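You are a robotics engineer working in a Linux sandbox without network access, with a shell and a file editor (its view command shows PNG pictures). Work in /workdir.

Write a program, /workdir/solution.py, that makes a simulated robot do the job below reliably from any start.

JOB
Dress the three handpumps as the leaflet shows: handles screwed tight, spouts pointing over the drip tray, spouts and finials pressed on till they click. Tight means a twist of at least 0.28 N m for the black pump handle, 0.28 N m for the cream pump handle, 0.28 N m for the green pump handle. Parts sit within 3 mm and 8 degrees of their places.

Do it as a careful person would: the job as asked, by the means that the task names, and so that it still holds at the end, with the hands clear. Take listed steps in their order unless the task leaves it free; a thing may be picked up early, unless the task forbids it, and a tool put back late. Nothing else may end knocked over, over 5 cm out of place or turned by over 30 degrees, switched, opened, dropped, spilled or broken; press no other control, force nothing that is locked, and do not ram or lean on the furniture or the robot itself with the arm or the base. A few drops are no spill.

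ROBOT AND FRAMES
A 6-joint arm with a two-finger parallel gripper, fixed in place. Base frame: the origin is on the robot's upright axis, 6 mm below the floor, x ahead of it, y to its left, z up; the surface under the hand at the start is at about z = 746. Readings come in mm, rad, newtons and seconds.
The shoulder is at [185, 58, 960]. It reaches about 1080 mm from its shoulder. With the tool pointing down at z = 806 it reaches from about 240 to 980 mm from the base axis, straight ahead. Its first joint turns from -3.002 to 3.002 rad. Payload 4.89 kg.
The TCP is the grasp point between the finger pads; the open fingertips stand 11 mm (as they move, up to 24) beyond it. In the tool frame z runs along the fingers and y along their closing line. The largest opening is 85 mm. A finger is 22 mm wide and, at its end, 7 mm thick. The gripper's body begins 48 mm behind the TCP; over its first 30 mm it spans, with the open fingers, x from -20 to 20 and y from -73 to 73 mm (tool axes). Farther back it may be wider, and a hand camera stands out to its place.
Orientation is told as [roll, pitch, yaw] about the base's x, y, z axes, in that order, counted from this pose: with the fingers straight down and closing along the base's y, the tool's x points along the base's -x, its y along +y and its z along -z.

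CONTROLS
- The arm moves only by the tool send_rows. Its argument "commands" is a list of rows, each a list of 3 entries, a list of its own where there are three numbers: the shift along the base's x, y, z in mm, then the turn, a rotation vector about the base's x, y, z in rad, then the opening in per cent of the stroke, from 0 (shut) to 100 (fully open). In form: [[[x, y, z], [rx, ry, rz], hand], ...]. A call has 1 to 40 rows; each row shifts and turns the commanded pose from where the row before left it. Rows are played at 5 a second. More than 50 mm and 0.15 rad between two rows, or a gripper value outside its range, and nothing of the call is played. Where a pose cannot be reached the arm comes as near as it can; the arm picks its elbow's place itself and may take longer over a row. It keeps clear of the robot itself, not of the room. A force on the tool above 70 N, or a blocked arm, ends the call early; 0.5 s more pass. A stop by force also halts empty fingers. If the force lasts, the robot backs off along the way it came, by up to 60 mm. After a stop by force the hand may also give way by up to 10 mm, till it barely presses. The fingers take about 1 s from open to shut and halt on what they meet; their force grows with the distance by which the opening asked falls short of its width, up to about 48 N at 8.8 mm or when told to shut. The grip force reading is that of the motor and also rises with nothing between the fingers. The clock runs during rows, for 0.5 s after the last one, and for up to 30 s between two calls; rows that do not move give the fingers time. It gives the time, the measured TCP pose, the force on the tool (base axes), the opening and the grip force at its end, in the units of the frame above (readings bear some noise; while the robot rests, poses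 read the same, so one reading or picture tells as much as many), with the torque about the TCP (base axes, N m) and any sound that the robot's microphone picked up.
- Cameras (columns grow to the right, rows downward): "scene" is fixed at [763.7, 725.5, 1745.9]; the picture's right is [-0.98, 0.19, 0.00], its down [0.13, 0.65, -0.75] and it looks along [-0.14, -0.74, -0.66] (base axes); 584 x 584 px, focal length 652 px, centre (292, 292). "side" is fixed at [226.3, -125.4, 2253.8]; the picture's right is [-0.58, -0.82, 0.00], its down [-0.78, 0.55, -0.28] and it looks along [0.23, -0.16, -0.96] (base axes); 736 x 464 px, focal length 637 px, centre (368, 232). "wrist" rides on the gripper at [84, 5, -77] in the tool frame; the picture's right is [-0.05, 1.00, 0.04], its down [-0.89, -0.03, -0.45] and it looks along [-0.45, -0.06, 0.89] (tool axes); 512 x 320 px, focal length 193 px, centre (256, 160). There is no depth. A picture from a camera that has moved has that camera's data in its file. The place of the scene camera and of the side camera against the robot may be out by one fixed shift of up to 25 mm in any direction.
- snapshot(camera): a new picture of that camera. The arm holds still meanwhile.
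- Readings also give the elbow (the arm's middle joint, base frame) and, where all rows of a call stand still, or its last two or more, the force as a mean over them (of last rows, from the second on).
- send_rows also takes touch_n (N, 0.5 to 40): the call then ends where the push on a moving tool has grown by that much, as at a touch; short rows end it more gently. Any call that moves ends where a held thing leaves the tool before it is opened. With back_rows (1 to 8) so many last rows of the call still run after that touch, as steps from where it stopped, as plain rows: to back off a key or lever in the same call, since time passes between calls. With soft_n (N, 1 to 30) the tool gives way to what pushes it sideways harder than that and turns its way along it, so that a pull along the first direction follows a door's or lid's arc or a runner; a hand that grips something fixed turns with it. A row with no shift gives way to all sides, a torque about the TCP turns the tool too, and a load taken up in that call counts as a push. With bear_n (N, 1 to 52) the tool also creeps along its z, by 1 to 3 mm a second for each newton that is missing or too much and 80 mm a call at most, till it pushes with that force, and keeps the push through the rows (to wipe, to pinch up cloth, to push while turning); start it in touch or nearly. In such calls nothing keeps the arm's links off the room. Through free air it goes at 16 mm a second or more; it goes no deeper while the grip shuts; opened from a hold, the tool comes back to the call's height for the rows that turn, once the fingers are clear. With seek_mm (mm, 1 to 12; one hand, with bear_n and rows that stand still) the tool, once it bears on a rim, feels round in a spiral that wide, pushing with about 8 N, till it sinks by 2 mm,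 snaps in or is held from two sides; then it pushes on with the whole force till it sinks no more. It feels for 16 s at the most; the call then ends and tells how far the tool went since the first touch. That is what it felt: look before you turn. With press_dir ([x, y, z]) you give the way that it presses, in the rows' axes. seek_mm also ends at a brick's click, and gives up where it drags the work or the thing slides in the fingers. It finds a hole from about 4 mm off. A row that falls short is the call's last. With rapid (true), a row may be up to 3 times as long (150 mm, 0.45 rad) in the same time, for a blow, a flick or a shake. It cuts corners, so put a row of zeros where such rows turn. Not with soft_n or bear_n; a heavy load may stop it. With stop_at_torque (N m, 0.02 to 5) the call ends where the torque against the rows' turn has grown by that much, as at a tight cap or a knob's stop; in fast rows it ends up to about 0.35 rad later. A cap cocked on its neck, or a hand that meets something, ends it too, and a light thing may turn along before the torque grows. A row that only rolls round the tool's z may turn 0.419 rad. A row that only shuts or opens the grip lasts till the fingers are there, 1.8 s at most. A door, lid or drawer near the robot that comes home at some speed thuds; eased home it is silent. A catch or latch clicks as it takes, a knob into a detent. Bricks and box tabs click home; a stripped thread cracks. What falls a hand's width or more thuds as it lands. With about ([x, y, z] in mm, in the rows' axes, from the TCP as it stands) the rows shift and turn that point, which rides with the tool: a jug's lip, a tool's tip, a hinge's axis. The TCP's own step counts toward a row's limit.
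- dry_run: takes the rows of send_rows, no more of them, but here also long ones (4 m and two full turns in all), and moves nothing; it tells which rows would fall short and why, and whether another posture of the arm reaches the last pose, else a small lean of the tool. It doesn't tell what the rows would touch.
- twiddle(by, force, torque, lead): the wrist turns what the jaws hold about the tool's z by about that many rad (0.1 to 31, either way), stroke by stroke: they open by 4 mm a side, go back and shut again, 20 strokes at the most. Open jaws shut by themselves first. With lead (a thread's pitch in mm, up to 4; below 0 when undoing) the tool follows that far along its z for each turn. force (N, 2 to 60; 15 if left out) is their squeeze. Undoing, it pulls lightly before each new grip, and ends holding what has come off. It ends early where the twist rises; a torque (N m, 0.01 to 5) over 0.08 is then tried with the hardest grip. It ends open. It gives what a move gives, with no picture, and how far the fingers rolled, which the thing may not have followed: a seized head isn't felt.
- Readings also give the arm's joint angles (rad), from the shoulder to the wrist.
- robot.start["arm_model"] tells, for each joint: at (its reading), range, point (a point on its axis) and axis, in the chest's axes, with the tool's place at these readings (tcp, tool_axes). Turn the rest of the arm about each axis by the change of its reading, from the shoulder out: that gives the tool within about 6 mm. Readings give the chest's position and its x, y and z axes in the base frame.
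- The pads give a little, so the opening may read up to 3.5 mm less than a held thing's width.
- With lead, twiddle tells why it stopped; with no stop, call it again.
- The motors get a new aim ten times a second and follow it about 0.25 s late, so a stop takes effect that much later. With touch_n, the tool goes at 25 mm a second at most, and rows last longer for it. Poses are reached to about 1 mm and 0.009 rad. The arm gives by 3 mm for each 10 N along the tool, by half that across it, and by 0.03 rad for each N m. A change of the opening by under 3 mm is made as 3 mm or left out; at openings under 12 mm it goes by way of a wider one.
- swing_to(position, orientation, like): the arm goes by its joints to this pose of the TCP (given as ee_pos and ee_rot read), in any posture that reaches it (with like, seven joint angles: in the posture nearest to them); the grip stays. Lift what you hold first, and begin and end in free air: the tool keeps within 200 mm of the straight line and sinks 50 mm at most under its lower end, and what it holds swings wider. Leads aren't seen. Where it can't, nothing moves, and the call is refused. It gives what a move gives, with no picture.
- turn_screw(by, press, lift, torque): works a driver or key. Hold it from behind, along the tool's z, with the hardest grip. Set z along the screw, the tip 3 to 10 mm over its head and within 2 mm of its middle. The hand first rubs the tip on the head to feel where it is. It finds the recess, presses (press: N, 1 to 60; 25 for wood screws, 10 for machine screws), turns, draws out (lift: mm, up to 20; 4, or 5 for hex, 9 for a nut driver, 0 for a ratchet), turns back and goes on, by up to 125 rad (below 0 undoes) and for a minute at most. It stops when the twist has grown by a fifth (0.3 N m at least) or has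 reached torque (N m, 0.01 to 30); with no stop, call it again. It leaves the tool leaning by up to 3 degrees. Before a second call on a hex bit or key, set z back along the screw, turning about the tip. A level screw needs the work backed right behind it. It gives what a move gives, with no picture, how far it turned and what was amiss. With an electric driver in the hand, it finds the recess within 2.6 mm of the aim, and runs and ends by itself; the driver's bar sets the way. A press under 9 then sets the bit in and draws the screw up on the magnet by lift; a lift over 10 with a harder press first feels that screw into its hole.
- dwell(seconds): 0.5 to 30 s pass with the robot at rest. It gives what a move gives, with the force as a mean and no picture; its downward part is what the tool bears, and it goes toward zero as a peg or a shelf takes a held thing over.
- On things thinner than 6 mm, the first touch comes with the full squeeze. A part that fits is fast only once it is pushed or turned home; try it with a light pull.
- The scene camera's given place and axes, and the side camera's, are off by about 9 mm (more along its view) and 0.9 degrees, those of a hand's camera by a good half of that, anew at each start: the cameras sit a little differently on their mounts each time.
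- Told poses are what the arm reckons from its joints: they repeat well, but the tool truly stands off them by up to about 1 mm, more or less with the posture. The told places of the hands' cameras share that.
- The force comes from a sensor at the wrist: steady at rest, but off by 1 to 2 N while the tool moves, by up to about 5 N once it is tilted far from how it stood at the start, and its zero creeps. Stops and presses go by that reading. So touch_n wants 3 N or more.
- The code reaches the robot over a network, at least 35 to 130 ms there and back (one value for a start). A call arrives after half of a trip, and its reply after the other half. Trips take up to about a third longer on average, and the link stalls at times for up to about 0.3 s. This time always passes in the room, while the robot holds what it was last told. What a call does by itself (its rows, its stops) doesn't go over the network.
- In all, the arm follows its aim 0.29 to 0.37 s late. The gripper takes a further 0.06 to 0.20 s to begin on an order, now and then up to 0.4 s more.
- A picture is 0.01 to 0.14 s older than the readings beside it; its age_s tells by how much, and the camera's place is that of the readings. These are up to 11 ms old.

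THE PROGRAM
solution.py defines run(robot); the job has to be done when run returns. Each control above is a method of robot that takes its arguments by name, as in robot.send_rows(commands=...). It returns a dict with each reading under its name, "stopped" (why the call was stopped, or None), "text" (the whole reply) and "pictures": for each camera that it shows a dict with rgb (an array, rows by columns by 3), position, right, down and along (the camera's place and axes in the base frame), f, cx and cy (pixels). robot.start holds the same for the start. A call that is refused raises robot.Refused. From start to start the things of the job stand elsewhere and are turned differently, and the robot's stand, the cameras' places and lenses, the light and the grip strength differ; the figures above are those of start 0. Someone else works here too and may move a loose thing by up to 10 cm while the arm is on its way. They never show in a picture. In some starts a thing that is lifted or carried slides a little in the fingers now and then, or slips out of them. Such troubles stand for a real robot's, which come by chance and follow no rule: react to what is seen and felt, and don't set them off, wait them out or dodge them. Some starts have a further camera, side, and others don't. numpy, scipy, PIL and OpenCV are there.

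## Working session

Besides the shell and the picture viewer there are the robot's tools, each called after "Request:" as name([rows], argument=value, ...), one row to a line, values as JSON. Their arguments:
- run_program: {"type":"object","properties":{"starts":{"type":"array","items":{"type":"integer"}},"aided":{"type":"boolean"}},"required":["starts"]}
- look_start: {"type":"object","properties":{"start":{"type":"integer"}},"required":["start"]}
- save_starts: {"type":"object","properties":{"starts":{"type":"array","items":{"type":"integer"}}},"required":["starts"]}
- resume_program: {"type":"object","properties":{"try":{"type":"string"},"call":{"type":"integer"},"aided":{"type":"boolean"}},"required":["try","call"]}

Start 0 reads:
clock: 0.0
ee_pos: [414.2, -443.0, 1112.4]
ee_rot: [0.0, 0.0, 0.0]
ft_force: [0.0, 0.0, 0.0]
wrist_torque: [0.0, 0.0, 0.0]
grip_width: 85.1
grasp_force: 0.0
joint angles: [-1.134, 0.141, 0.0, 1.496, 1.637, 1.571, -1.134]
elbow: [92.1, -52.0, 1381.0]
chest position: [0.1, 0.0, 960.1]
chest axes: [[1.0, 0.0, 0.0], [0.0, 1.0, 0.0], [0.0, 0.0, 1.0]]
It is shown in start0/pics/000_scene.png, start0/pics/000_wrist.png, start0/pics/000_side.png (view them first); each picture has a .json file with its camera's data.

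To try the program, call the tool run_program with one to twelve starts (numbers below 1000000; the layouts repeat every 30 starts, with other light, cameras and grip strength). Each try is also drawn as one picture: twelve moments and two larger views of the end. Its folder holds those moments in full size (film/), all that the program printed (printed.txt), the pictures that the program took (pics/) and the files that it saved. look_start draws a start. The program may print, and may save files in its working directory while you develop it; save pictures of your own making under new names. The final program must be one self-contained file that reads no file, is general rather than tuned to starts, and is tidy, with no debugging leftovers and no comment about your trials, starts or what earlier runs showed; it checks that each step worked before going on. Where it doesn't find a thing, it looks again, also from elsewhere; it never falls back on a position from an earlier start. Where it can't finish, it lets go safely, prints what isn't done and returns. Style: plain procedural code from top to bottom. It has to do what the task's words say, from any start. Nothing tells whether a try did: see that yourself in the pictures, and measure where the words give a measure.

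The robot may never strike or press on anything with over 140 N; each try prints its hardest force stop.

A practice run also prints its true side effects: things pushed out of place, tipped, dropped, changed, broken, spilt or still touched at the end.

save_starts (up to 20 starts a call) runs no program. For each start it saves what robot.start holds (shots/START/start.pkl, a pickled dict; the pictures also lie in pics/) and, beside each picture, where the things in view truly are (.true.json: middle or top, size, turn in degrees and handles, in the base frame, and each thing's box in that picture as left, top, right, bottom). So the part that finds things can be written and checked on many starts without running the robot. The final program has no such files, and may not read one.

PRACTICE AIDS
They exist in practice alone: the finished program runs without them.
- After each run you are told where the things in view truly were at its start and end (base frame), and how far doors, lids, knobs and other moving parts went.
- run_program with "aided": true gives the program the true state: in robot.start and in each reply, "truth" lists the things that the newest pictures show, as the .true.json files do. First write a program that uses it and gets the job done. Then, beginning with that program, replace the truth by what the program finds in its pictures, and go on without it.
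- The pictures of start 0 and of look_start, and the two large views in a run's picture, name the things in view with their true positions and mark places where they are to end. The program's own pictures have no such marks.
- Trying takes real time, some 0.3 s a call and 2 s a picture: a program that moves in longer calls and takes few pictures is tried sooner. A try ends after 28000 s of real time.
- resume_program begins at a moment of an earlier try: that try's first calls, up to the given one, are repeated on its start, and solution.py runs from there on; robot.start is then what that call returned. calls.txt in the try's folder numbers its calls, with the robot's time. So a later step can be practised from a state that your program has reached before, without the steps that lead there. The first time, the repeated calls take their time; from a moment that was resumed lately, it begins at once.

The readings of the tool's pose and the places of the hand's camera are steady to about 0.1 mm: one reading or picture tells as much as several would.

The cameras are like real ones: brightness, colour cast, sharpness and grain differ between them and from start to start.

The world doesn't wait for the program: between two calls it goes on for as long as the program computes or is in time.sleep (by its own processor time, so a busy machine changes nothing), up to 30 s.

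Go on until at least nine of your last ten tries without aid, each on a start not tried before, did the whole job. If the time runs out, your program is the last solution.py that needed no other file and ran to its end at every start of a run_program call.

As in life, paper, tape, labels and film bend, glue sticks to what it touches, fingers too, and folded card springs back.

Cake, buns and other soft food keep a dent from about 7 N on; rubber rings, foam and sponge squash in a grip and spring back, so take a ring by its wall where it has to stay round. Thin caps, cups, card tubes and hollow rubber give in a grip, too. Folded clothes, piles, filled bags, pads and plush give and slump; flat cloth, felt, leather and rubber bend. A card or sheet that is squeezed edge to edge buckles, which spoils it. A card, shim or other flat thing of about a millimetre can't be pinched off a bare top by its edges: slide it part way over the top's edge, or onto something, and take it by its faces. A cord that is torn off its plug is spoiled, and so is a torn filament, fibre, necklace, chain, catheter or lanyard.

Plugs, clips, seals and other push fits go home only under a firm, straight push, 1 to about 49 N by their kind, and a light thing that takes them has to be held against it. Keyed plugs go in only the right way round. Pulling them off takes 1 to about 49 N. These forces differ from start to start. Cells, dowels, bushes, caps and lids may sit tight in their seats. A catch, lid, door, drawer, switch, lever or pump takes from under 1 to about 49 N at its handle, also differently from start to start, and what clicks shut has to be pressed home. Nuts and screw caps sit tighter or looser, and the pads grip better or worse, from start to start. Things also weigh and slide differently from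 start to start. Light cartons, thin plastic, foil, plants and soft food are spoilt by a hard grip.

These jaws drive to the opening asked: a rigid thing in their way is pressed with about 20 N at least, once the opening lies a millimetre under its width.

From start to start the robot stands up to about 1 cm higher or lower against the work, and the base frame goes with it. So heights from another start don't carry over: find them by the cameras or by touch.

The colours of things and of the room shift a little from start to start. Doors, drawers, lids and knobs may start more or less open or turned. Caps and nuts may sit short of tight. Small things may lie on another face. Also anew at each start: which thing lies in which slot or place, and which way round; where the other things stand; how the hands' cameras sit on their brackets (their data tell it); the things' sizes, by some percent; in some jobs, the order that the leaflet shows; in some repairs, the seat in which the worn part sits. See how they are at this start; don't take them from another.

```bash
cd /workdir; ls -laR . | head -50; cat start0/pics/*.json
```

```text
.:
total 16
drwxr-xr-x  4 agent agent 4096 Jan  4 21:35 .
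drwxr-xr-x 22 root  root  4096 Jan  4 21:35 ..
drwxr-xr-x  2 agent agent 4096 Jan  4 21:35 pics
drwxr-xr-x  3 agent agent 4096 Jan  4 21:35 start0

./pics:
total 8
drwxr-xr-x 2 agent agent 4096 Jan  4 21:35 .
drwxr-xr-x 4 agent agent 4096 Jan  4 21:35 ..

./start0:
total 12
drwxr-xr-x 3 agent agent 4096 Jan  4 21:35 .
drwxr-xr-x 4 agent agent 4096 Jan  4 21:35 ..
drwxr-xr-x 2 agent agent 4096 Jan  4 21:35 pics

./start0/pics:
total 1228
drwxr-xr-x 2 agent agent   4096 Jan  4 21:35 .
drwxr-xr-x 3 agent agent   4096 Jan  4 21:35 ..
-rw-r--r-- 1 agent agent    194 Jan  1  1970 000_scene.json
-rw-r--r-- 1 agent agent 498256 Jan  1  1970 000_scene.png
-rw-r--r-- 1 agent agent    198 Jan  1  1970 000_side.json
-rw-r--r-- 1 agent agent 451395 Jan  1  1970 000_side.png
-rw-r--r-- 1 agent agent    199 Jan  1  1970 000_wrist.json
-rw-r--r-- 1 agent agent 278812 Jan  1  1970 000_wrist.png
{"position": [763.7, 725.5, 1745.9], "right": [-0.9818, 0.19, 0.0], "down": [0.1257, 0.6493, -0.7501], "along": [-0.1425, -0.7364, -0.6614], "f": 651.5, "cx": 292.0, "cy": 292.0, "age_s": 0.046}{"position": [226.3, -125.4, 2253.8], "right": [-0.5771, -0.8167, 0.0], "down": [-0.7846, 0.5544, -0.2776], "along": [0.2267, -0.1602, -0.9607], "f": 637.4, "cx": 368.0, "cy": 232.0, "age_s": 0.042}{"position": [329.7, -437.9, 1189.0], "right": [0.0534, 0.9978, -0.0387], "down": [0.8919, -0.0302, 0.4512], "along": [0.4491, -0.0586, -0.8916], "f": 192.6, "cx": 256.0, "cy": 160.0, "age_s": 0.048}
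```

View /workdir/start0/pics/000_scene.png

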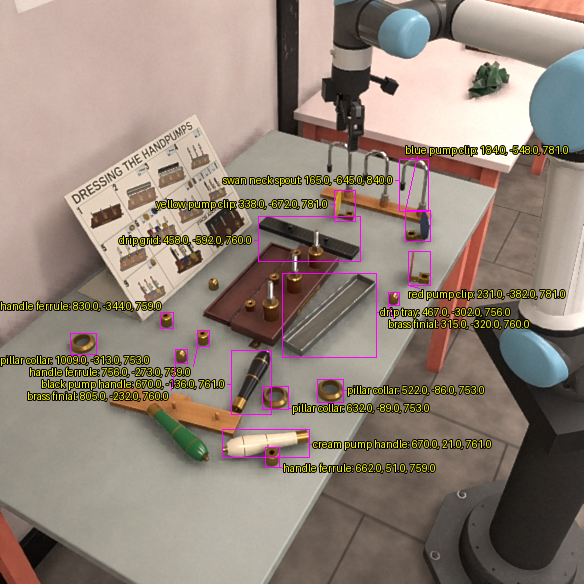

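View /workdir/start0/pics/000_wrist.png

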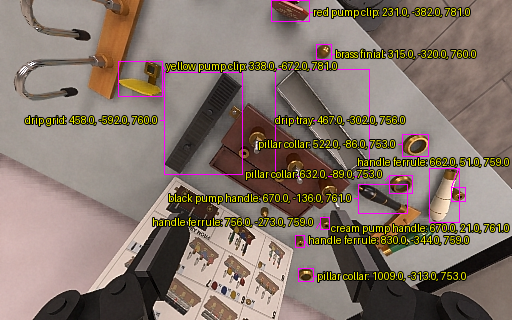

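View /workdir/start0/pics/000_side.png

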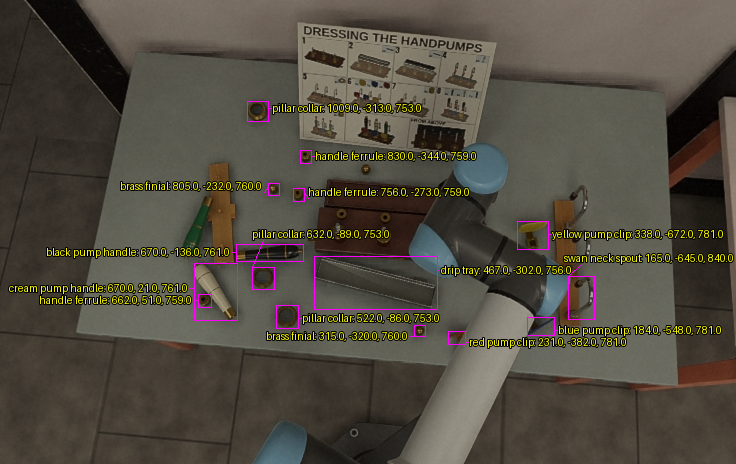

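Request:
save_starts(starts=[0,1,2,3,4,5,6,7,8,9,10,11,12,13,14,15,16,17,18,19])

```text
shots/0: start.pkl, pics/000_scene.true.json, pics/000_wrist.true.json, pics/000_side.true.json
shots/1: start.pkl, pics/000_scene.true.json, pics/000_wrist.true.json, pics/000_side.true.json
shots/2: start.pkl, pics/000_scene.true.json, pics/000_wrist.true.json, pics/000_side.true.json
shots/3: start.pkl, pics/000_scene.true.json, pics/000_wrist.true.json, pics/000_side.true.json
shots/4: start.pkl, pics/000_scene.true.json, pics/000_wrist.true.json, pics/000_side.true.json
shots/5: start.pkl, pics/000_scene.true.json, pics/000_wrist.true.json, pics/000_side.true.json
shots/6: start.pkl, pics/000_scene.true.json, pics/000_wrist.true.json, pics/000_side.true.json
shots/7: start.pkl, pics/000_scene.true.json, pics/000_wrist.true.json, pics/000_side.true.json
shots/8: start.pkl, pics/000_scene.true.json, pics/000_wrist.true.json, pics/000_side.true.json
shots/9: start.pkl, pics/000_scene.true.json, pics/000_wrist.true.json, pics/000_side.true.json
shots/10: start.pkl, pics/000_scene.true.json, pics/000_wrist.true.json, pics/000_side.true.json
shots/11: start.pkl, pics/000_scene.true.json, pics/000_wrist.true.json, pics/000_side.true.json
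shots/12: start.pkl, pics/000_scene.true.json, pics/000_wrist.true.json, pics/000_side.true.json
shots/13: start.pkl, pics/000_scene.true.json, pics/000_wrist.true.json, pics/000_side.true.json
shots/14: start.pkl, pics/000_scene.true.json, pics/000_wrist.true.json, pics/000_side.true.json
shots/15: start.pkl, pics/000_scene.true.json, pics/000_wrist.true.json, pics/000_side.true.json
shots/16: start.pkl, pics/000_scene.true.json, pics/000_wrist.true.json, pics/000_side.true.json
shots/17: start.pkl, pics/000_scene.true.json, pics/000_wrist.true.json, pics/000_side.true.json
shots/18: start.pkl, pics/000_scene.true.json, pics/000_wrist.true.json, pics/000_side.true.json
shots/19: start.pkl, pics/000_scene.true.json, pics/000_wrist.true.json, pics/000_side.true.json
```

```bash
cd /workdir; ls -R shots | head -40; cat shots/0/pics/*scene*.true.json; nproc; free -g; python -V; pip list 2>/dev/null
```

```text
shots:
0
1
10
11
12
13
14
15
16
17
18
19
2
3
4
5
6
7
8
9

shots/0:
pics
start.pkl

shots/0/pics:
000_scene.json
000_scene.png
000_scene.true.json
000_side.json
000_side.png
000_side.true.json
000_wrist.json
000_wrist.png
000_wrist.true.json

shots/1:
pics
start.pkl
{"time_s": 0.0, "things": [{"name": "drip tray", "centre": [467.0, -302.0, 756.0], "size": [286.0, 55.0, 21.0], "yaw": 40.0, "tilt": 0, "foot_top_z": [746.0, 767.0], "box": [282, 273, 376, 357]}, {"name": "drip grid", "centre": [458.0, -592.0, 760.0], "size": [274.0, 46.0, 29.0], "yaw": -41.0, "tilt": 0, "foot_top_z": [746.0, 774.0], "box": [258, 216, 360, 261]}, {"name": "pillar collar", "centre": [632.0, -89.0, 753.0], "size": [51.0, 51.0, 15.0], "yaw": -122.0, "tilt": 0, "foot_top_z": [746.0, 761.0], "box": [262, 386, 288, 409]}, {"name": "red pump clip", "centre": [231.0, -382.0, 781.0], "size": [63.0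, 48.0, 70.0], "yaw": 67.0, "tilt": 0, "foot_top_z": [746.0, 816.0], "box": [408, 251, 430, 285]}, {"name": "handle ferrule", "centre": [662.0, 51.0, 759.0], "size": [25.0, 25.0, 27.0], "yaw": 115.0, "tilt": 0, "foot_top_z": [746.0, 772.0], "box": [265, 447, 279, 467]}, {"name": "pillar collar", "centre": [522.0, -86.0, 753.0], "size": [51.0, 51.0, 15.0], "yaw": -132.0, "tilt": 0, "foot_top_z": [746.0, 761.0], "box": [317, 379, 343, 402]}, {"name": "blue pump clip", "centre": [184.0, -548.0, 781.0], "size": [63.0, 48.0, 70.0], "yaw": -93.0, "tilt": 0, "foot_top_z": [746.0, 816.0], "box": [405, 210, 430, 241]}, {"name": "handle ferrule", "centre": [830.0, -344.0, 759.0], "size": [25.0, 25.0, 27.0], "yaw": -92.0, "tilt": 0, "foot_top_z": [746.0, 772.0], "box": [160, 312, 173, 328]}, {"name": "pillar collar", "centre": [1009.0, -313.0, 753.0], "size": [51.0, 51.0, 15.0], "yaw": -149.0, "tilt": 0, "foot_top_z": [746.0, 761.0], "box": [70, 333, 96, 354]}, {"name": "yellow pump clip", "centre": [338.0, -672.0, 781.0], "size": [63.0, 48.0, 70.0], "yaw": 63.0, "tilt": 0, "foot_top_z": [746.0, 816.0], "box": [334, 190, 355, 221]}, {"name": "handle ferrule", "centre": [756.0, -273.0, 759.0], "size": [25.0, 25.0, 27.0], "yaw": -44.0, "tilt": 0, "foot_top_z": [746.0, 772.0], "box": [197, 330, 209, 346]}, {"name": "black pump handle", "centre": [670.0, -136.0, 761.0], "size": [36.0, 34.0, 157.0], "yaw": 157.0, "tilt": 87, "foot_top_z": [735.0, 788.0], "box": [231, 350, 271, 414]}, {"name": "brass finial", "centre": [315.0, -320.0, 760.0], "size": [24.0, 24.0, 28.0], "yaw": -7.0, "tilt": 0, "foot_top_z": [746.0, 773.0], "box": [388, 292, 399, 305]}, {"name": "swan neck spout", "centre": [165.0, -645.0, 840.0], "size": [17.0, 77.0, 160.0], "yaw": -127.0, "tilt": 2, "foot_top_z": [759.0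, 921.0], "box": [399, 159, 428, 211]}, {"name": "cream pump handle", "centre": [670.0, 21.0, 761.0], "size": [36.0, 34.0, 157.0], "yaw": -79.0, "tilt": 87, "foot_top_z": [735.0, 788.0], "box": [222, 429, 309, 457]}, {"name": "brass finial", "centre": [805.0, -232.0, 760.0], "size": [24.0, 24.0, 28.0], "yaw": 100.0, "tilt": 0, "foot_top_z": [746.0, 773.0], "box": [175, 349, 187, 363]}]}2
               total        used        free      shared  buff/cache   available
Mem:               3           0           3           0           0           3
Swap:              0           0           0
Python 3.13.15
```

```bash
cd /workdir; python -c "
import pickle,json,glob
s=pickle.load(open('shots/0/start.pkl','rb'))
for k,v in s.items():
    if k!='pictures': print(k,v)
for k,v in s['pictures'].items(): print(k,{a:(b if a!='rgb' else b.shape) for a,b in v.items()})
for i in range(6):
  print('---',i)
  seen=set()
  for f in sorted(glob.glob(f'shots/{i}/pics/*.true.json')):
    d=json.load(open(f))
    for t in d['things']:
        t.pop('box',None)
        seen.add(json.dumps(t))
    if set(d)-{'things','time_s'}: print(set(d))
  for t in sorted(seen): print(t)
"; python -c "
import cv2,scipy,numpy,PIL;print(cv2.__version__,scipy.__version__,numpy.__version__,PIL.__version__)"; python - <<E
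import pkgutil
print([m.name for m in pkgutil.iter_modules() if 'site-packages' in str(m.module_finder)])
E
which gcc g++ cc clang; lscpu | head -30
```

```text
stopped None
text clock: 0.0
ee_pos: [414.2, -443.0, 1112.4]
ee_rot: [0.0, 0.0, 0.0]
ft_force: [0.0, 0.0, 0.0]
wrist_torque: [0.0, 0.0, 0.0]
grip_width: 85.1
grasp_force: 0.0
joint angles: [-1.134, 0.141, 0.0, 1.496, 1.637, 1.571, -1.134]
elbow: [92.1, -52.0, 1381.0]
chest position: [0.1, 0.0, 960.1]
chest axes: [[1.0, 0.0, 0.0], [0.0, 1.0, 0.0], [0.0, 0.0, 1.0]]
clock 0.0
ee_pos [414.2, -443.0, 1112.4]
ee_rot [0.0, 0.0, 0.0]
ft_force [0.0, 0.0, 0.0]
wrist_torque [0.0, 0.0, 0.0]
grip_width 85.1
grasp_force 0.0
joint angles [-1.134, 0.141, 0.0, 1.496, 1.637, 1.571, -1.134]
elbow [92.1, -52.0, 1381.0]
chest position [0.1, 0.0, 960.1]
chest axes [[1.0, 0.0, 0.0], [0.0, 1.0, 0.0], [0.0, 0.0, 1.0]]
arm_model {'at': [-1.13481, 0.1419, 0.0, 1.49627, 1.63782, 1.57115, -1.13464], 'range': [[-2.96706, 2.96706], [-1.65806, 1.95477], [0.0, 0.0], [0.03491, 2.86234], [-1.15192, 4.76475], [-2.96706, 2.96706], [-3.05433, 3.05433]], 'point': [[60.0, 0.0, 0.0], [185.1, 58.3, 0.0], [185.1, 58.3, 0.0], [91.7, -51.5, 420.7], [256.9, -406.0, 394.3], [372.0, -352.4, 394.3], [414.2, -443.0, 294.3]], 'axis': [[0.0, 0.0, 1.0], [0.9064, 0.4224, 0.0], [0.0, 0.0, 0.0], [0.9064, 0.4224, 0.0], [-0.9064, -0.4224, 0.0], [-0.4224, 0.9064, 0.0003], [-0.0004, 0.0002, -1.0]], 'slides': [False, False, False, False, False, False, False], 'tcp': [414.2, -443.0, 152.3], 'tool_axes': [[-1.0, 0.0001, 0.0004], [0.0001, 1.0, 0.0002], [-0.0004, 0.0002, -1.0]]}
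scene {'position': array([ 763.7,  725.5, 1745.9]), 'right': array([-0.9818,  0.19  ,  0.    ]), 'down': array([ 0.1257,  0.6493, -0.7501]), 'along': array([-0.1425, -0.7364, -0.6614]), 'f': 651.5, 'cx': 292.0, 'cy': 292.0, 'age_s': 0.046, 'rgb': (584, 584, 3)}
wrist {'position': array([ 329.7, -437.9, 1189. ]), 'right': array([ 0.0534,  0.9978, -0.0387]), 'down': array([ 0.8919, -0.0302,  0.4512]), 'along': array([ 0.4491, -0.0586, -0.8916]), 'f': 192.6, 'cx': 256.0, 'cy': 160.0, 'age_s': 0.048, 'rgb': (320, 512, 3)}
side {'position': array([ 226.3, -125.4, 2253.8]), 'right': array([-0.5771, -0.8167,  0.    ]), 'down': array([-0.7846,  0.5544, -0.2776]), 'along': array([ 0.2267, -0.1602, -0.9607]), 'f': 637.4, 'cx': 368.0, 'cy': 232.0, 'age_s': 0.042, 'rgb': (464, 736, 3)}
--- 0
{"name": "black pump handle", "centre": [670.0, -136.0, 761.0], "size": [36.0, 34.0, 157.0], "yaw": 157.0, "tilt": 87, "foot_top_z": [735.0, 788.0]}
{"name": "blue pump clip", "centre": [184.0, -548.0, 781.0], "size": [63.0, 48.0, 70.0], "yaw": -93.0, "tilt": 0, "foot_top_z": [746.0, 816.0]}
{"name": "brass finial", "centre": [315.0, -320.0, 760.0], "size": [24.0, 24.0, 28.0], "yaw": -7.0, "tilt": 0, "foot_top_z": [746.0, 773.0]}
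{"name": "brass finial", "centre": [805.0, -232.0, 760.0], "size": [24.0, 24.0, 28.0], "yaw": 100.0, "tilt": 0, "foot_top_z": [746.0, 773.0]}
{"name": "cream pump handle", "centre": [670.0, 21.0, 761.0], "size": [36.0, 34.0, 157.0], "yaw": -79.0, "tilt": 87, "foot_top_z": [735.0, 788.0]}
{"name": "drip grid", "centre": [458.0, -592.0, 760.0], "size": [274.0, 46.0, 29.0], "yaw": -41.0, "tilt": 0, "foot_top_z": [746.0, 774.0]}
{"name": "drip tray", "centre": [467.0, -302.0, 756.0], "size": [286.0, 55.0, 21.0], "yaw": 40.0, "tilt": 0, "foot_top_z": [746.0, 767.0]}
{"name": "handle ferrule", "centre": [662.0, 51.0, 759.0], "size": [25.0, 25.0, 27.0], "yaw": 115.0, "tilt": 0, "foot_top_z": [746.0, 772.0]}
{"name": "handle ferrule", "centre": [756.0, -273.0, 759.0], "size": [25.0, 25.0, 27.0], "yaw": -44.0, "tilt": 0, "foot_top_z": [746.0, 772.0]}
{"name": "handle ferrule", "centre": [830.0, -344.0, 759.0], "size": [25.0, 25.0, 27.0], "yaw": -92.0, "tilt": 0, "foot_top_z": [746.0, 772.0]}
{"name": "pillar collar", "centre": [1009.0, -313.0, 753.0], "size": [51.0, 51.0, 15.0], "yaw": -149.0, "tilt": 0, "foot_top_z": [746.0, 761.0]}
{"name": "pillar collar", "centre": [522.0, -86.0, 753.0], "size": [51.0, 51.0, 15.0], "yaw": -132.0, "tilt": 0, "foot_top_z": [746.0, 761.0]}
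{"name": "pillar collar", "centre": [632.0, -89.0, 753.0], "size": [51.0, 51.0, 15.0], "yaw": -122.0, "tilt": 0, "foot_top_z": [746.0, 761.0]}
{"name": "red pump clip", "centre": [231.0, -382.0, 781.0], "size": [63.0, 48.0, 70.0], "yaw": 67.0, "tilt": 0, "foot_top_z": [746.0, 816.0]}
{"name": "swan neck spout", "centre": [165.0, -645.0, 840.0], "size": [17.0, 77.0, 160.0], "yaw": -127.0, "tilt": 2, "foot_top_z": [759.0, 921.0]}
{"name": "yellow pump clip", "centre": [338.0, -672.0, 781.0], "size": [63.0, 48.0, 70.0], "yaw": 63.0, "tilt": 0, "foot_top_z": [746.0, 816.0]}
--- 1
{"name": "black pump handle", "centre": [693.0, -457.0, 773.0], "size": [37.0, 35.0, 161.0], "yaw": 115.0, "tilt": 98, "foot_top_z": [744.0, 803.0]}
{"name": "blue pump clip", "centre": [428.0, -817.0, 785.0], "size": [64.0, 49.0, 72.0], "yaw": -123.0, "tilt": 0, "foot_top_z": [749.0, 821.0]}
{"name": "brass finial", "centre": [652.0, -186.0, 763.0], "size": [24.0, 24.0, 28.0], "yaw": 98.0, "tilt": 0, "foot_top_z": [749.0, 777.0]}
{"name": "brass finial", "centre": [932.0, -204.0, 763.0], "size": [24.0, 24.0, 28.0], "yaw": -170.0, "tilt": 0, "foot_top_z": [749.0, 777.0]}
{"name": "cream pump handle", "centre": [536.0, -231.0, 765.0], "size": [37.0, 35.0, 161.0], "yaw": 179.0, "tilt": 87, "foot_top_z": [744.0, 786.0]}
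{"name": "drip grid", "centre": [314.0, -642.0, 764.0], "size": [281.0, 47.0, 29.0], "yaw": 124.0, "tilt": 0, "foot_top_z": [749.0, 778.0]}
{"name": "drip tray", "centre": [363.0, -362.0, 760.0], "size": [293.0, 57.0, 21.0], "yaw": -119.0, "tilt": 0, "foot_top_z": [749.0, 770.0]}
{"name": "handle ferrule", "centre": [572.0, -335.0, 763.0], "size": [25.0, 25.0, 27.0], "yaw": -13.0, "tilt": 0, "foot_top_z": [749.0, 776.0]}
{"name": "handle ferrule", "centre": [722.0, -565.0, 763.0], "size": [25.0, 25.0, 27.0], "yaw": -86.0, "tilt": 0, "foot_top_z": [749.0, 776.0]}
{"name": "handle ferrule", "centre": [880.0, -200.0, 763.0], "size": [25.0, 25.0, 27.0], "yaw": 38.0, "tilt": 0, "foot_top_z": [749.0, 776.0]}
{"name": "pillar collar", "centre": [700.0, -320.0, 757.0], "size": [53.0, 53.0, 16.0], "yaw": -163.0, "tilt": 0, "foot_top_z": [749.0, 765.0]}
{"name": "pillar collar", "centre": [784.0, -469.0, 757.0], "size": [53.0, 53.0, 16.0], "yaw": -120.0, "tilt": 0, "foot_top_z": [749.0, 765.0]}
{"name": "pillar collar", "centre": [904.0, -462.0, 757.0], "size": [53.0, 53.0, 16.0], "yaw": 153.0, "tilt": 0, "foot_top_z": [749.0, 765.0]}
{"name": "red pump clip", "centre": [180.0, -485.0, 785.0], "size": [64.0, 49.0, 72.0], "yaw": -125.0, "tilt": 0, "foot_top_z": [749.0, 821.0]}
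{"name": "swan neck spout", "centre": [152.0, -653.0, 846.0], "size": [18.0, 79.0, 164.0], "yaw": -141.0, "tilt": 2, "foot_top_z": [763.0, 929.0]}
{"name": "yellow pump clip", "centre": [72.0, -854.0, 785.0], "size": [64.0, 49.0, 72.0], "yaw": 6.0, "tilt": 0, "foot_top_z": [749.0, 821.0]}
--- 2
{"name": "black pump handle", "centre": [981.0, -331.0, 763.0], "size": [40.0, 38.0, 173.0], "yaw": 112.0, "tilt": 86, "foot_top_z": [738.0, 788.0]}
{"name": "blue pump clip", "centre": [259.0, -753.0, 771.0], "size": [69.0, 52.0, 78.0], "yaw": -34.0, "tilt": 0, "foot_top_z": [732.0, 810.0]}
{"name": "brass finial", "centre": [463.0, -271.0, 747.0], "size": [26.0, 26.0, 30.0], "yaw": -162.0, "tilt": 0, "foot_top_z": [732.0, 762.0]}
{"name": "brass finial", "centre": [779.0, -246.0, 747.0], "size": [26.0, 26.0, 30.0], "yaw": -90.0, "tilt": 0, "foot_top_z": [732.0, 762.0]}
{"name": "cream pump handle", "centre": [865.0, -165.0, 749.0], "size": [40.0, 38.0, 173.0], "yaw": -55.0, "tilt": 87, "foot_top_z": [727.0, 772.0]}
{"name": "drip grid", "centre": [432.0, -460.0, 748.0], "size": [302.0, 50.0, 31.0], "yaw": 50.0, "tilt": 0, "foot_top_z": [732.0, 763.0]}
{"name": "drip tray", "centre": [400.0, -718.0, 744.0], "size": [315.0, 61.0, 23.0], "yaw": 139.0, "tilt": 0, "foot_top_z": [732.0, 755.0]}
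{"name": "handle ferrule", "centre": [527.0, -267.0, 747.0], "size": [27.0, 27.0, 29.0], "yaw": -132.0, "tilt": 0, "foot_top_z": [732.0, 761.0]}
{"name": "handle ferrule", "centre": [696.0, -338.0, 747.0], "size": [27.0, 27.0, 29.0], "yaw": -151.0, "tilt": 0, "foot_top_z": [732.0, 761.0]}
{"name": "handle ferrule", "centre": [750.0, -554.0, 747.0], "size": [27.0, 27.0, 29.0], "yaw": -126.0, "tilt": 0, "foot_top_z": [732.0, 761.0]}
{"name": "pillar collar", "centre": [366.0, -380.0, 740.0], "size": [57.0, 57.0, 17.0], "yaw": 113.0, "tilt": 0, "foot_top_z": [732.0, 749.0]}
{"name": "pillar collar", "centre": [763.0, -400.0, 740.0], "size": [57.0, 57.0, 17.0], "yaw": -77.0, "tilt": 0, "foot_top_z": [732.0, 749.0]}
{"name": "pillar collar", "centre": [902.0, -494.0, 740.0], "size": [57.0, 57.0, 17.0], "yaw": 68.0, "tilt": 0, "foot_top_z": [732.0, 749.0]}
{"name": "red pump clip", "centre": [183.0, -544.0, 771.0], "size": [69.0, 52.0, 78.0], "yaw": 104.0, "tilt": 0, "foot_top_z": [732.0, 810.0]}
{"name": "swan neck spout", "centre": [112.0, -740.0, 836.0], "size": [19.0, 84.0, 176.0], "yaw": -136.0, "tilt": 2, "foot_top_z": [747.0, 925.0]}
{"name": "yellow pump clip", "centre": [145.0, -643.0, 771.0], "size": [69.0, 52.0, 78.0], "yaw": 50.0, "tilt": 0, "foot_top_z": [732.0, 810.0]}
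--- 3
{"name": "black pump handle", "centre": [569.0, -174.0, 767.0], "size": [40.0, 38.0, 172.0], "yaw": 115.0, "tilt": 87, "foot_top_z": [736.0, 797.0]}
{"name": "blue pump clip", "centre": [331.0, -938.0, 788.0], "size": [69.0, 52.0, 77.0], "yaw": 41.0, "tilt": 0, "foot_top_z": [749.0, 827.0]}
{"name": "brass finial", "centre": [366.0, -274.0, 765.0], "size": [26.0, 26.0, 30.0], "yaw": 62.0, "tilt": 0, "foot_top_z": [749.0, 780.0]}
{"name": "brass finial", "centre": [756.0, -335.0, 765.0], "size": [26.0, 26.0, 30.0], "yaw": 113.0, "tilt": 0, "foot_top_z": [749.0, 780.0]}
{"name": "cream pump handle", "centre": [399.0, -352.0, 767.0], "size": [40.0, 38.0, 172.0], "yaw": 124.0, "tilt": 87, "foot_top_z": [744.0, 789.0]}
{"name": "drip grid", "centre": [158.0, -805.0, 765.0], "size": [300.0, 50.0, 31.0], "yaw": -62.0, "tilt": 0, "foot_top_z": [749.0, 781.0]}
{"name": "drip tray", "centre": [230.0, -437.0, 761.0], "size": [313.0, 60.0, 23.0], "yaw": -128.0, "tilt": 0, "foot_top_z": [749.0, 772.0]}
{"name": "handle ferrule", "centre": [510.0, -333.0, 764.0], "size": [27.0, 27.0, 29.0], "yaw": 171.0, "tilt": 0, "foot_top_z": [749.0, 779.0]}
{"name": "handle ferrule", "centre": [541.0, -723.0, 764.0], "size": [27.0, 27.0, 29.0], "yaw": -74.0, "tilt": 0, "foot_top_z": [749.0, 779.0]}
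{"name": "handle ferrule", "centre": [603.0, -404.0, 764.0], "size": [27.0, 27.0, 29.0], "yaw": -43.0, "tilt": 0, "foot_top_z": [749.0, 779.0]}
{"name": "pillar collar", "centre": [541.0, -432.0, 758.0], "size": [56.0, 56.0, 17.0], "yaw": 72.0, "tilt": 0, "foot_top_z": [749.0, 766.0]}
{"name": "pillar collar", "centre": [706.0, -683.0, 758.0], "size": [56.0, 56.0, 17.0], "yaw": 100.0, "tilt": 0, "foot_top_z": [749.0, 766.0]}
{"name": "pillar collar", "centre": [820.0, -472.0, 758.0], "size": [56.0, 56.0, 17.0], "yaw": -89.0, "tilt": 0, "foot_top_z": [749.0, 766.0]}
{"name": "red pump clip", "centre": [-18.0, -678.0, 788.0], "size": [69.0, 52.0, 77.0], "yaw": 4.0, "tilt": 0, "foot_top_z": [749.0, 827.0]}
{"name": "swan neck spout", "centre": [-34.0, -817.0, 853.0], "size": [19.0, 84.0, 175.0], "yaw": -137.0, "tilt": 2, "foot_top_z": [764.0, 942.0]}
{"name": "yellow pump clip", "centre": [202.0, -631.0, 788.0], "size": [69.0, 52.0, 77.0], "yaw": 75.0, "tilt": 0, "foot_top_z": [749.0, 827.0]}
--- 4
{"name": "black pump handle", "centre": [605.0, -114.0, 763.0], "size": [35.0, 33.0, 153.0], "yaw": 81.0, "tilt": 87, "foot_top_z": [743.0, 783.0]}
{"name": "blue pump clip", "centre": [607.0, -561.0, 782.0], "size": [61.0, 46.0, 68.0], "yaw": -39.0, "tilt": 0, "foot_top_z": [747.0, 816.0]}
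{"name": "brass finial", "centre": [1002.0, -280.0, 761.0], "size": [23.0, 23.0, 27.0], "yaw": 25.0, "tilt": 0, "foot_top_z": [747.0, 774.0]}
{"name": "brass finial", "centre": [741.0, 7.0, 761.0], "size": [23.0, 23.0, 27.0], "yaw": 35.0, "tilt": 0, "foot_top_z": [747.0, 774.0]}
{"name": "cream pump handle", "centre": [665.0, -156.0, 763.0], "size": [35.0, 33.0, 153.0], "yaw": 87.0, "tilt": 87, "foot_top_z": [743.0, 783.0]}
{"name": "drip grid", "centre": [347.0, -575.0, 761.0], "size": [266.0, 44.0, 28.0], "yaw": -46.0, "tilt": 0, "foot_top_z": [747.0, 775.0]}
{"name": "drip tray", "centre": [404.0, -366.0, 758.0], "size": [278.0, 54.0, 20.0], "yaw": 54.0, "tilt": 0, "foot_top_z": [747.0, 768.0]}
{"name": "handle ferrule", "centre": [697.0, -452.0, 760.0], "size": [24.0, 24.0, 26.0], "yaw": 177.0, "tilt": 0, "foot_top_z": [747.0, 773.0]}
{"name": "handle ferrule", "centre": [724.0, -292.0, 760.0], "size": [24.0, 24.0, 26.0], "yaw": -158.0, "tilt": 0, "foot_top_z": [747.0, 773.0]}
{"name": "handle ferrule", "centre": [831.0, -352.0, 760.0], "size": [24.0, 24.0, 26.0], "yaw": 169.0, "tilt": 0, "foot_top_z": [747.0, 773.0]}
{"name": "pillar collar", "centre": [381.0, -239.0, 755.0], "size": [50.0, 50.0, 15.0], "yaw": -98.0, "tilt": 0, "foot_top_z": [748.0, 762.0]}
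{"name": "pillar collar", "centre": [526.0, -227.0, 755.0], "size": [50.0, 50.0, 15.0], "yaw": -42.0, "tilt": 0, "foot_top_z": [748.0, 762.0]}
{"name": "pillar collar", "centre": [617.0, -196.0, 755.0], "size": [50.0, 50.0, 15.0], "yaw": -19.0, "tilt": 0, "foot_top_z": [748.0, 762.0]}
{"name": "red pump clip", "centre": [417.0, -547.0, 782.0], "size": [61.0, 46.0, 68.0], "yaw": 151.0, "tilt": 0, "foot_top_z": [747.0, 816.0]}
{"name": "swan neck spout", "centre": [128.0, -583.0, 839.0], "size": [17.0, 74.0, 155.0], "yaw": -133.0, "tilt": 2, "foot_top_z": [761.0, 918.0]}
{"name": "yellow pump clip", "centre": [230.0, -779.0, 782.0], "size": [61.0, 46.0, 68.0], "yaw": -53.0, "tilt": 0, "foot_top_z": [747.0, 816.0]}
--- 5
{"name": "black pump handle", "centre": [674.0, -43.0, 761.0], "size": [35.0, 34.0, 153.0], "yaw": -106.0, "tilt": 95, "foot_top_z": [738.0, 784.0]}
{"name": "blue pump clip", "centre": [237.0, -663.0, 775.0], "size": [61.0, 46.0, 69.0], "yaw": -143.0, "tilt": 0, "foot_top_z": [741.0, 809.0]}
{"name": "brass finial", "centre": [710.0, -539.0, 754.0], "size": [23.0, 23.0, 27.0], "yaw": 179.0, "tilt": 0, "foot_top_z": [741.0, 768.0]}
{"name": "brass finial", "centre": [899.0, -30.0, 754.0], "size": [23.0, 23.0, 27.0], "yaw": 155.0, "tilt": 0, "foot_top_z": [741.0, 768.0]}
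{"name": "cream pump handle", "centre": [662.0, -420.0, 765.0], "size": [35.0, 34.0, 153.0], "yaw": -51.0, "tilt": 93, "foot_top_z": [745.0, 785.0]}
{"name": "drip grid", "centre": [365.0, -319.0, 755.0], "size": [267.0, 45.0, 28.0], "yaw": 37.0, "tilt": 0, "foot_top_z": [741.0, 768.0]}
{"name": "drip tray", "centre": [364.0, -623.0, 751.0], "size": [278.0, 54.0, 20.0], "yaw": -31.0, "tilt": 0, "foot_top_z": [741.0, 761.0]}
{"name": "handle ferrule", "centre": [522.0, -314.0, 754.0], "size": [24.0, 24.0, 26.0], "yaw": 134.0, "tilt": 0, "foot_top_z": [741.0, 767.0]}
{"name": "handle ferrule", "centre": [572.0, -62.0, 754.0], "size": [24.0, 24.0, 26.0], "yaw": 61.0, "tilt": 0, "foot_top_z": [741.0, 767.0]}
{"name": "handle ferrule", "centre": [742.0, -480.0, 754.0], "size": [24.0, 24.0, 26.0], "yaw": 122.0, "tilt": 0, "foot_top_z": [741.0, 767.0]}
{"name": "pillar collar", "centre": [525.0, -148.0, 748.0], "size": [50.0, 50.0, 15.0], "yaw": 172.0, "tilt": 0, "foot_top_z": [741.0, 755.0]}
{"name": "pillar collar", "centre": [721.0, -345.0, 748.0], "size": [50.0, 50.0, 15.0], "yaw": -145.0, "tilt": 0, "foot_top_z": [741.0, 755.0]}
{"name": "pillar collar", "centre": [725.0, -202.0, 748.0], "size": [50.0, 50.0, 15.0], "yaw": -67.0, "tilt": 0, "foot_top_z": [741.0, 755.0]}
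{"name": "red pump clip", "centre": [166.0, -523.0, 775.0], "size": [61.0, 46.0, 69.0], "yaw": 146.0, "tilt": 0, "foot_top_z": [741.0, 809.0]}
{"name": "swan neck spout", "centre": [117.0, -717.0, 833.0], "size": [17.0, 75.0, 156.0], "yaw": -120.0, "tilt": 2, "foot_top_z": [754.0, 912.0]}
{"name": "yellow pump clip", "centre": [418.0, -815.0, 775.0], "size": [61.0, 46.0, 69.0], "yaw": -25.0, "tilt": 0, "foot_top_z": [741.0, 809.0]}
4.12.0 1.16.1 2.3.5 12.3.0
['OpenGL', 'PIL', 'absl', 'etils', 'fsspec', 'glfw', 'importlib_resources', 'mujoco', 'numpy', 'scipy', 'typing_extensions', 'zipp']which: no gcc in (/usr/local/sbin:/usr/local/bin:/usr/sbin:/usr/bin:/sbin:/bin)
which: no g++ in (/usr/local/sbin:/usr/local/bin:/usr/sbin:/usr/bin:/sbin:/bin)
which: no cc in (/usr/local/sbin:/usr/local/bin:/usr/sbin:/usr/bin:/sbin:/bin)
which: no clang in (/usr/local/sbin:/usr/local/bin:/usr/sbin:/usr/bin:/sbin:/bin)
bash: lscpu: command not found
```

```bash
cd /workdir; mkdir -p v; python -c "
from PIL import Image
im=Image.open('shots/0/pics/000_scene.png'); im.crop((50,90,470,490)).resize((1470,1400),Image.LANCZOS).save('v/a.png')"
```

```text
(no output)
```

View /workdir/v/a.png

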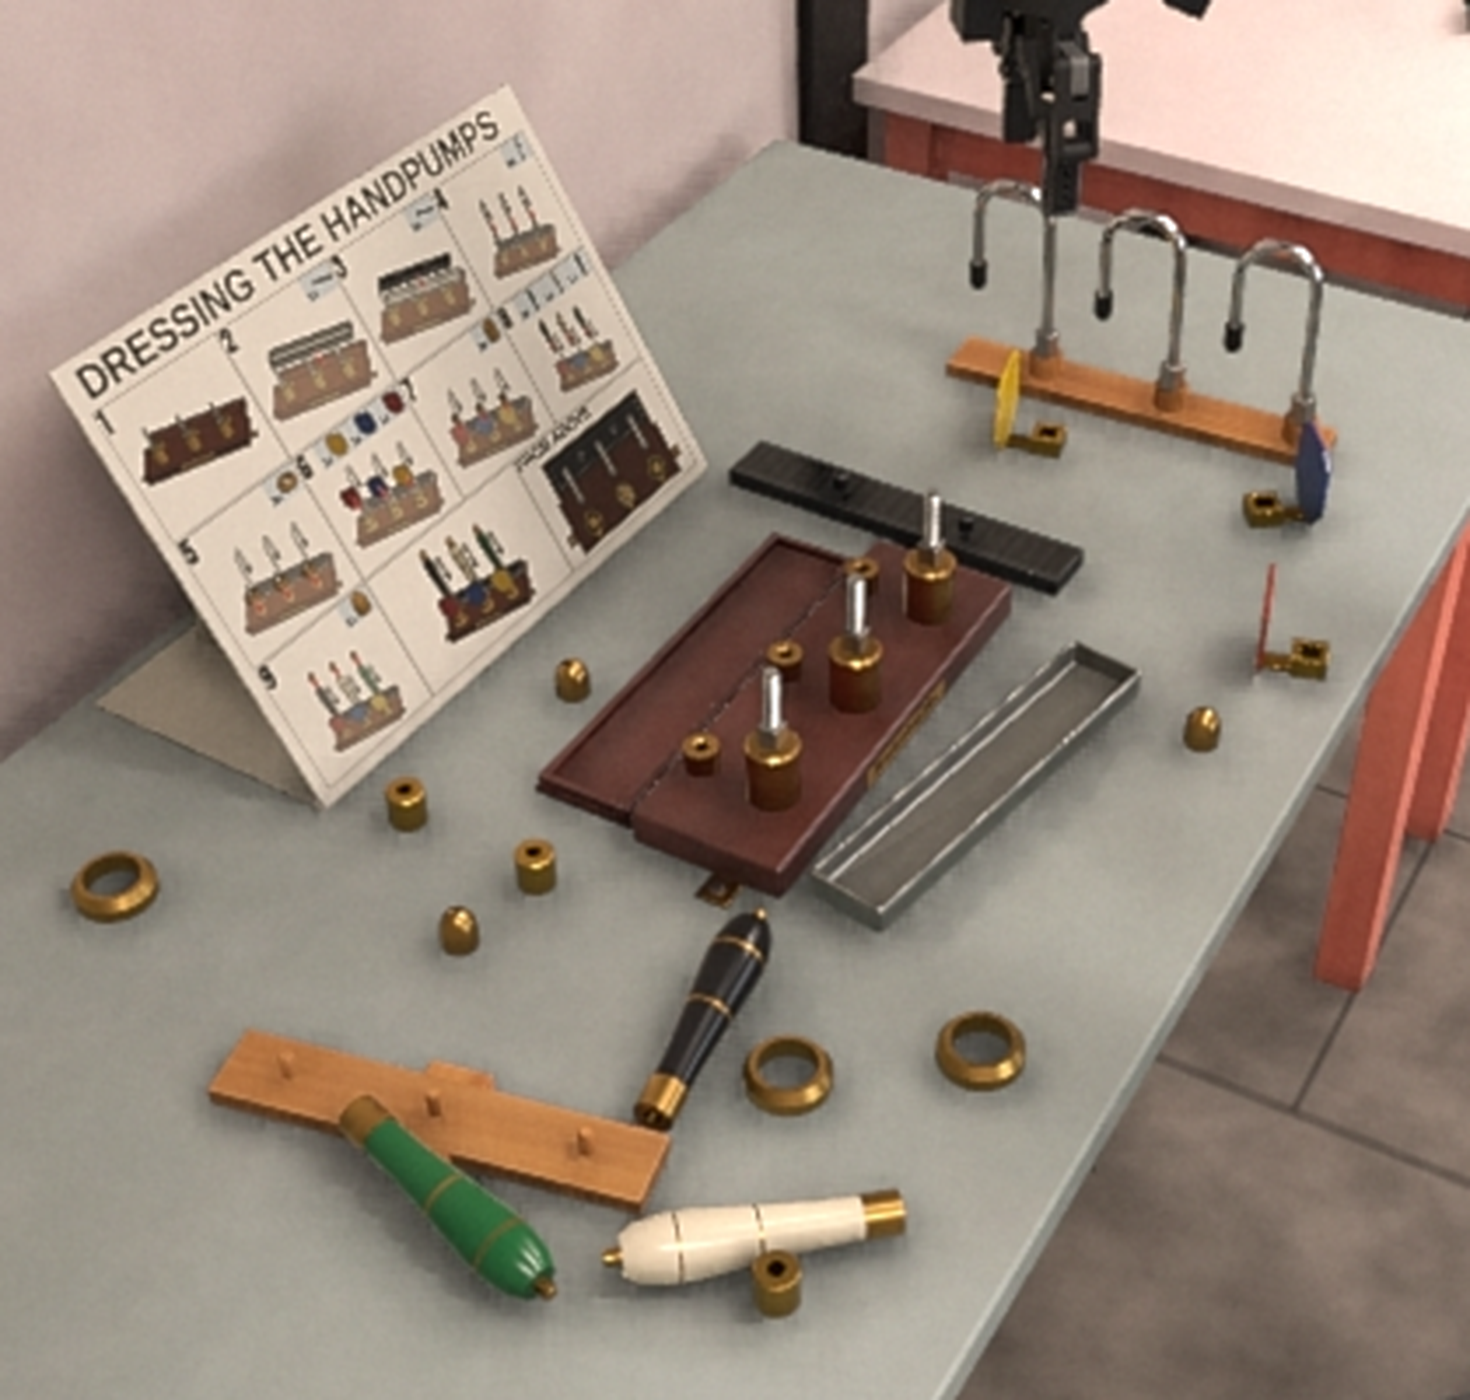

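```bash
cd /workdir; python -c "
from PIL import Image
import glob,json
W=Image.new('RGB',(584*3,584*2))
for i in range(6):
    im=Image.open(f'shots/{i+1}/pics/000_scene.png'); print(im.size); W.paste(im,((i%3)*584,(i//3)*584))
W.save('v/a.png')
import pickle
for i in range(20):
    s=pickle.load(open(f'shots/{i}/start.pkl','rb'))
    print(i,s['ee_pos'],s['ee_rot'],s['chest position'],[(k,v['position'].round().tolist(),v['f'],v['rgb'].shape[:2]) for k,v in s['pictures'].items()])
"
```

```text
(584, 584)
(584, 584)
(584, 584)
(584, 584)
(584, 584)
(584, 584)
0 [414.2, -443.0, 1112.4] [0.0, 0.0, 0.0] [0.1, 0.0, 960.1] [('scene', [764.0, 726.0, 1746.0], 651.5, (584, 584)), ('wrist', [330.0, -438.0, 1189.0], 192.6, (320, 512)), ('side', [226.0, -125.0, 2254.0], 637.4, (464, 736))]
1 [285.3, -448.9, 1147.2] [0.0, 0.0, 0.0] [0.0, 0.1, 960.0] [('scene', [750.0, 193.0, 1694.0], 544.6, (584, 584)), ('wrist', [202.0, -450.0, 1225.0], 199.7, (320, 512)), ('side', [247.0, -323.0, 1964.0], 499.7, (464, 736))]
2 [286.9, -481.4, 1128.6] [0.0, 0.002, 0.0] [0.1, -0.1, 960.1] [('scene', [896.0, 701.0, 1650.0], 704.1, (584, 584)), ('wrist', [208.0, -482.0, 1205.0], 217.1, (320, 512)), ('side', [292.0, -350.0, 1944.0], 485.9, (464, 736))]
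3 [43.1, -545.2, 1126.0] [0.0, 0.0, 0.0] [-0.1, -0.1, 960.2] [('scene', [571.0, 260.0, 1520.0], 548.3, (584, 584)), ('wrist', [-36.0, -542.0, 1207.0], 223.1, (320, 512)), ('side', [311.0, -326.0, 1928.0], 473.5, (464, 736))]
4 [551.5, 104.0, 1059.2] [-0.001, -0.002, 0.002] [-0.0, -0.1, 960.1] [('scene', [757.0, 324.0, 1599.0], 582.2, (584, 584)), ('wrist', [472.0, 104.0, 1137.0], 180.1, (320, 512)), ('side', [236.0, -254.0, 1896.0], 514.5, (464, 736))]
5 [539.8, -317.6, 1136.2] [0.0, 0.0, 0.0] [0.0, 0.1, 960.0] [('scene', [659.0, 458.0, 1440.0], 629.0, (584, 584)), ('wrist', [459.0, -320.0, 1217.0], 181.9, (320, 512)), ('side', [712.0, -496.0, 1903.0], 594.1, (464, 736))]
6 [617.9, 33.4, 1099.9] [0.0, 0.0, 0.0] [0.2, -0.0, 960.0] [('scene', [1069.0, 334.0, 1363.0], 571.7, (584, 584)), ('wrist', [535.0, 39.0, 1179.0], 221.8, (320, 512)), ('side', [360.0, -472.0, 2028.0], 366.1, (464, 736))]
7 [314.9, -478.1, 1143.0] [0.0, 0.0, 0.0] [-0.1, -0.0, 959.9] [('scene', [1022.0, 306.0, 1622.0], 558.5, (584, 584)), ('wrist', [234.0, -478.0, 1220.0], 207.6, (320, 512)), ('side', [361.0, 27.0, 2305.0], 637.4, (464, 736))]
8 [391.4, -320.2, 1041.7] [0.002, 0.0, 0.002] [0.2, 0.2, 959.8] [('scene', [1082.0, 836.0, 1641.0], 801.8, (584, 584)), ('wrist', [313.0, -315.0, 1116.0], 177.9, (320, 512)), ('side', [166.0, -164.0, 1903.0], 577.5, (464, 736))]
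9 [414.4, -329.8, 1131.7] [0.0, 0.0, -0.002] [-0.1, 0.1, 960.0] [('scene', [546.0, 691.0, 1817.0], 722.2, (584, 584)), ('wrist', [331.0, -336.0, 1212.0], 204.7, (320, 512)), ('side', [405.0, -164.0, 1900.0], 524.2, (464, 736))]
10 [557.0, -61.4, 1099.6] [0.0, 0.0, 0.002] [0.0, 0.1, 960.1] [('scene', [-121.0, -880.0, 1445.0], 602.7, (584, 584)), ('wrist', [477.0, -66.0, 1179.0], 183.6, (320, 512)), ('side', [258.0, 195.0, 2237.0], 637.4, (464, 736))]
11 [366.4, -265.8, 1117.7] [0.0, 0.002, 0.004] [-0.1, -0.1, 960.0] [('scene', [970.0, 353.0, 1502.0], 566.3, (584, 584)), ('wrist', [282.0, -265.0, 1196.0], 214.0, (320, 512)), ('side', [334.0, -343.0, 1931.0], 591.0, (464, 736))]
12 [499.2, -297.0, 1076.8] [-0.002, 0.0, 0.0] [0.1, -0.0, 960.0] [('scene', [602.0, 803.0, 1758.0], 802.3, (584, 584)), ('wrist', [419.0, -295.0, 1158.0], 177.1, (320, 512)), ('side', [527.0, -103.0, 2317.0], 600.7, (464, 736))]
13 [67.8, -610.1, 1057.4] [0.0, 0.0, 0.0] [0.0, -0.0, 959.9] [('scene', [765.0, 265.0, 1523.0], 532.2, (584, 584)), ('wrist', [-14.0, -607.0, 1134.0], 191.2, (320, 512)), ('side', [228.0, -371.0, 1969.0], 616.2, (464, 736))]
14 [165.4, -410.7, 1117.9] [-0.002, 0.0, 0.0] [-0.1, 0.0, 960.1] [('scene', [889.0, 424.0, 1603.0], 562.5, (584, 584)), ('wrist', [82.0, -409.0, 1199.0], 215.5, (320, 512)), ('side', [323.0, -243.0, 1943.0], 563.2, (464, 736))]
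15 [454.7, -368.7, 1129.1] [0.0, 0.0, 0.0] [0.0, -0.1, 960.0] [('scene', [-626.0, -882.0, 1984.0], 802.3, (584, 584)), ('wrist', [375.0, -371.0, 1209.0], 210.2, (320, 512)), ('side', [267.0, -96.0, 1987.0], 617.9, (464, 736))]
16 [525.1, -195.7, 1128.5] [0.002, 0.0, -0.003] [-0.1, 0.1, 960.2] [('scene', [-278.0, -371.0, 1767.0], 608.1, (584, 584)), ('wrist', [446.0, -200.0, 1204.0], 185.5, (320, 512)), ('side', [615.0, -310.0, 2030.0], 492.2, (464, 736))]
17 [63.4, -493.1, 1117.6] [0.0, 0.0, 0.0] [-0.0, 0.1, 960.1] [('scene', [424.0, 265.0, 1709.0], 488.1, (584, 584)), ('wrist', [-14.0, -495.0, 1198.0], 223.1, (320, 512)), ('side', [227.0, -356.0, 1980.0], 494.9, (464, 736))]
18 [437.9, -422.5, 1062.8] [0.0, 0.0, 0.0] [-0.1, 0.1, 960.0] [('scene', [906.0, 356.0, 1502.0], 586.8, (584, 584)), ('wrist', [354.0, -420.0, 1141.0], 223.7, (320, 512)), ('side', [356.0, -254.0, 1897.0], 559.0, (464, 736))]
19 [575.9, -164.6, 1068.5] [0.0, 0.0, 0.0] [-0.1, -0.0, 960.0] [('scene', [-196.0, -544.0, 1620.0], 530.5, (584, 584)), ('wrist', [496.0, -164.0, 1148.0], 200.3, (320, 512)), ('side', [536.0, -500.0, 1910.0], 539.4, (464, 736))]
```

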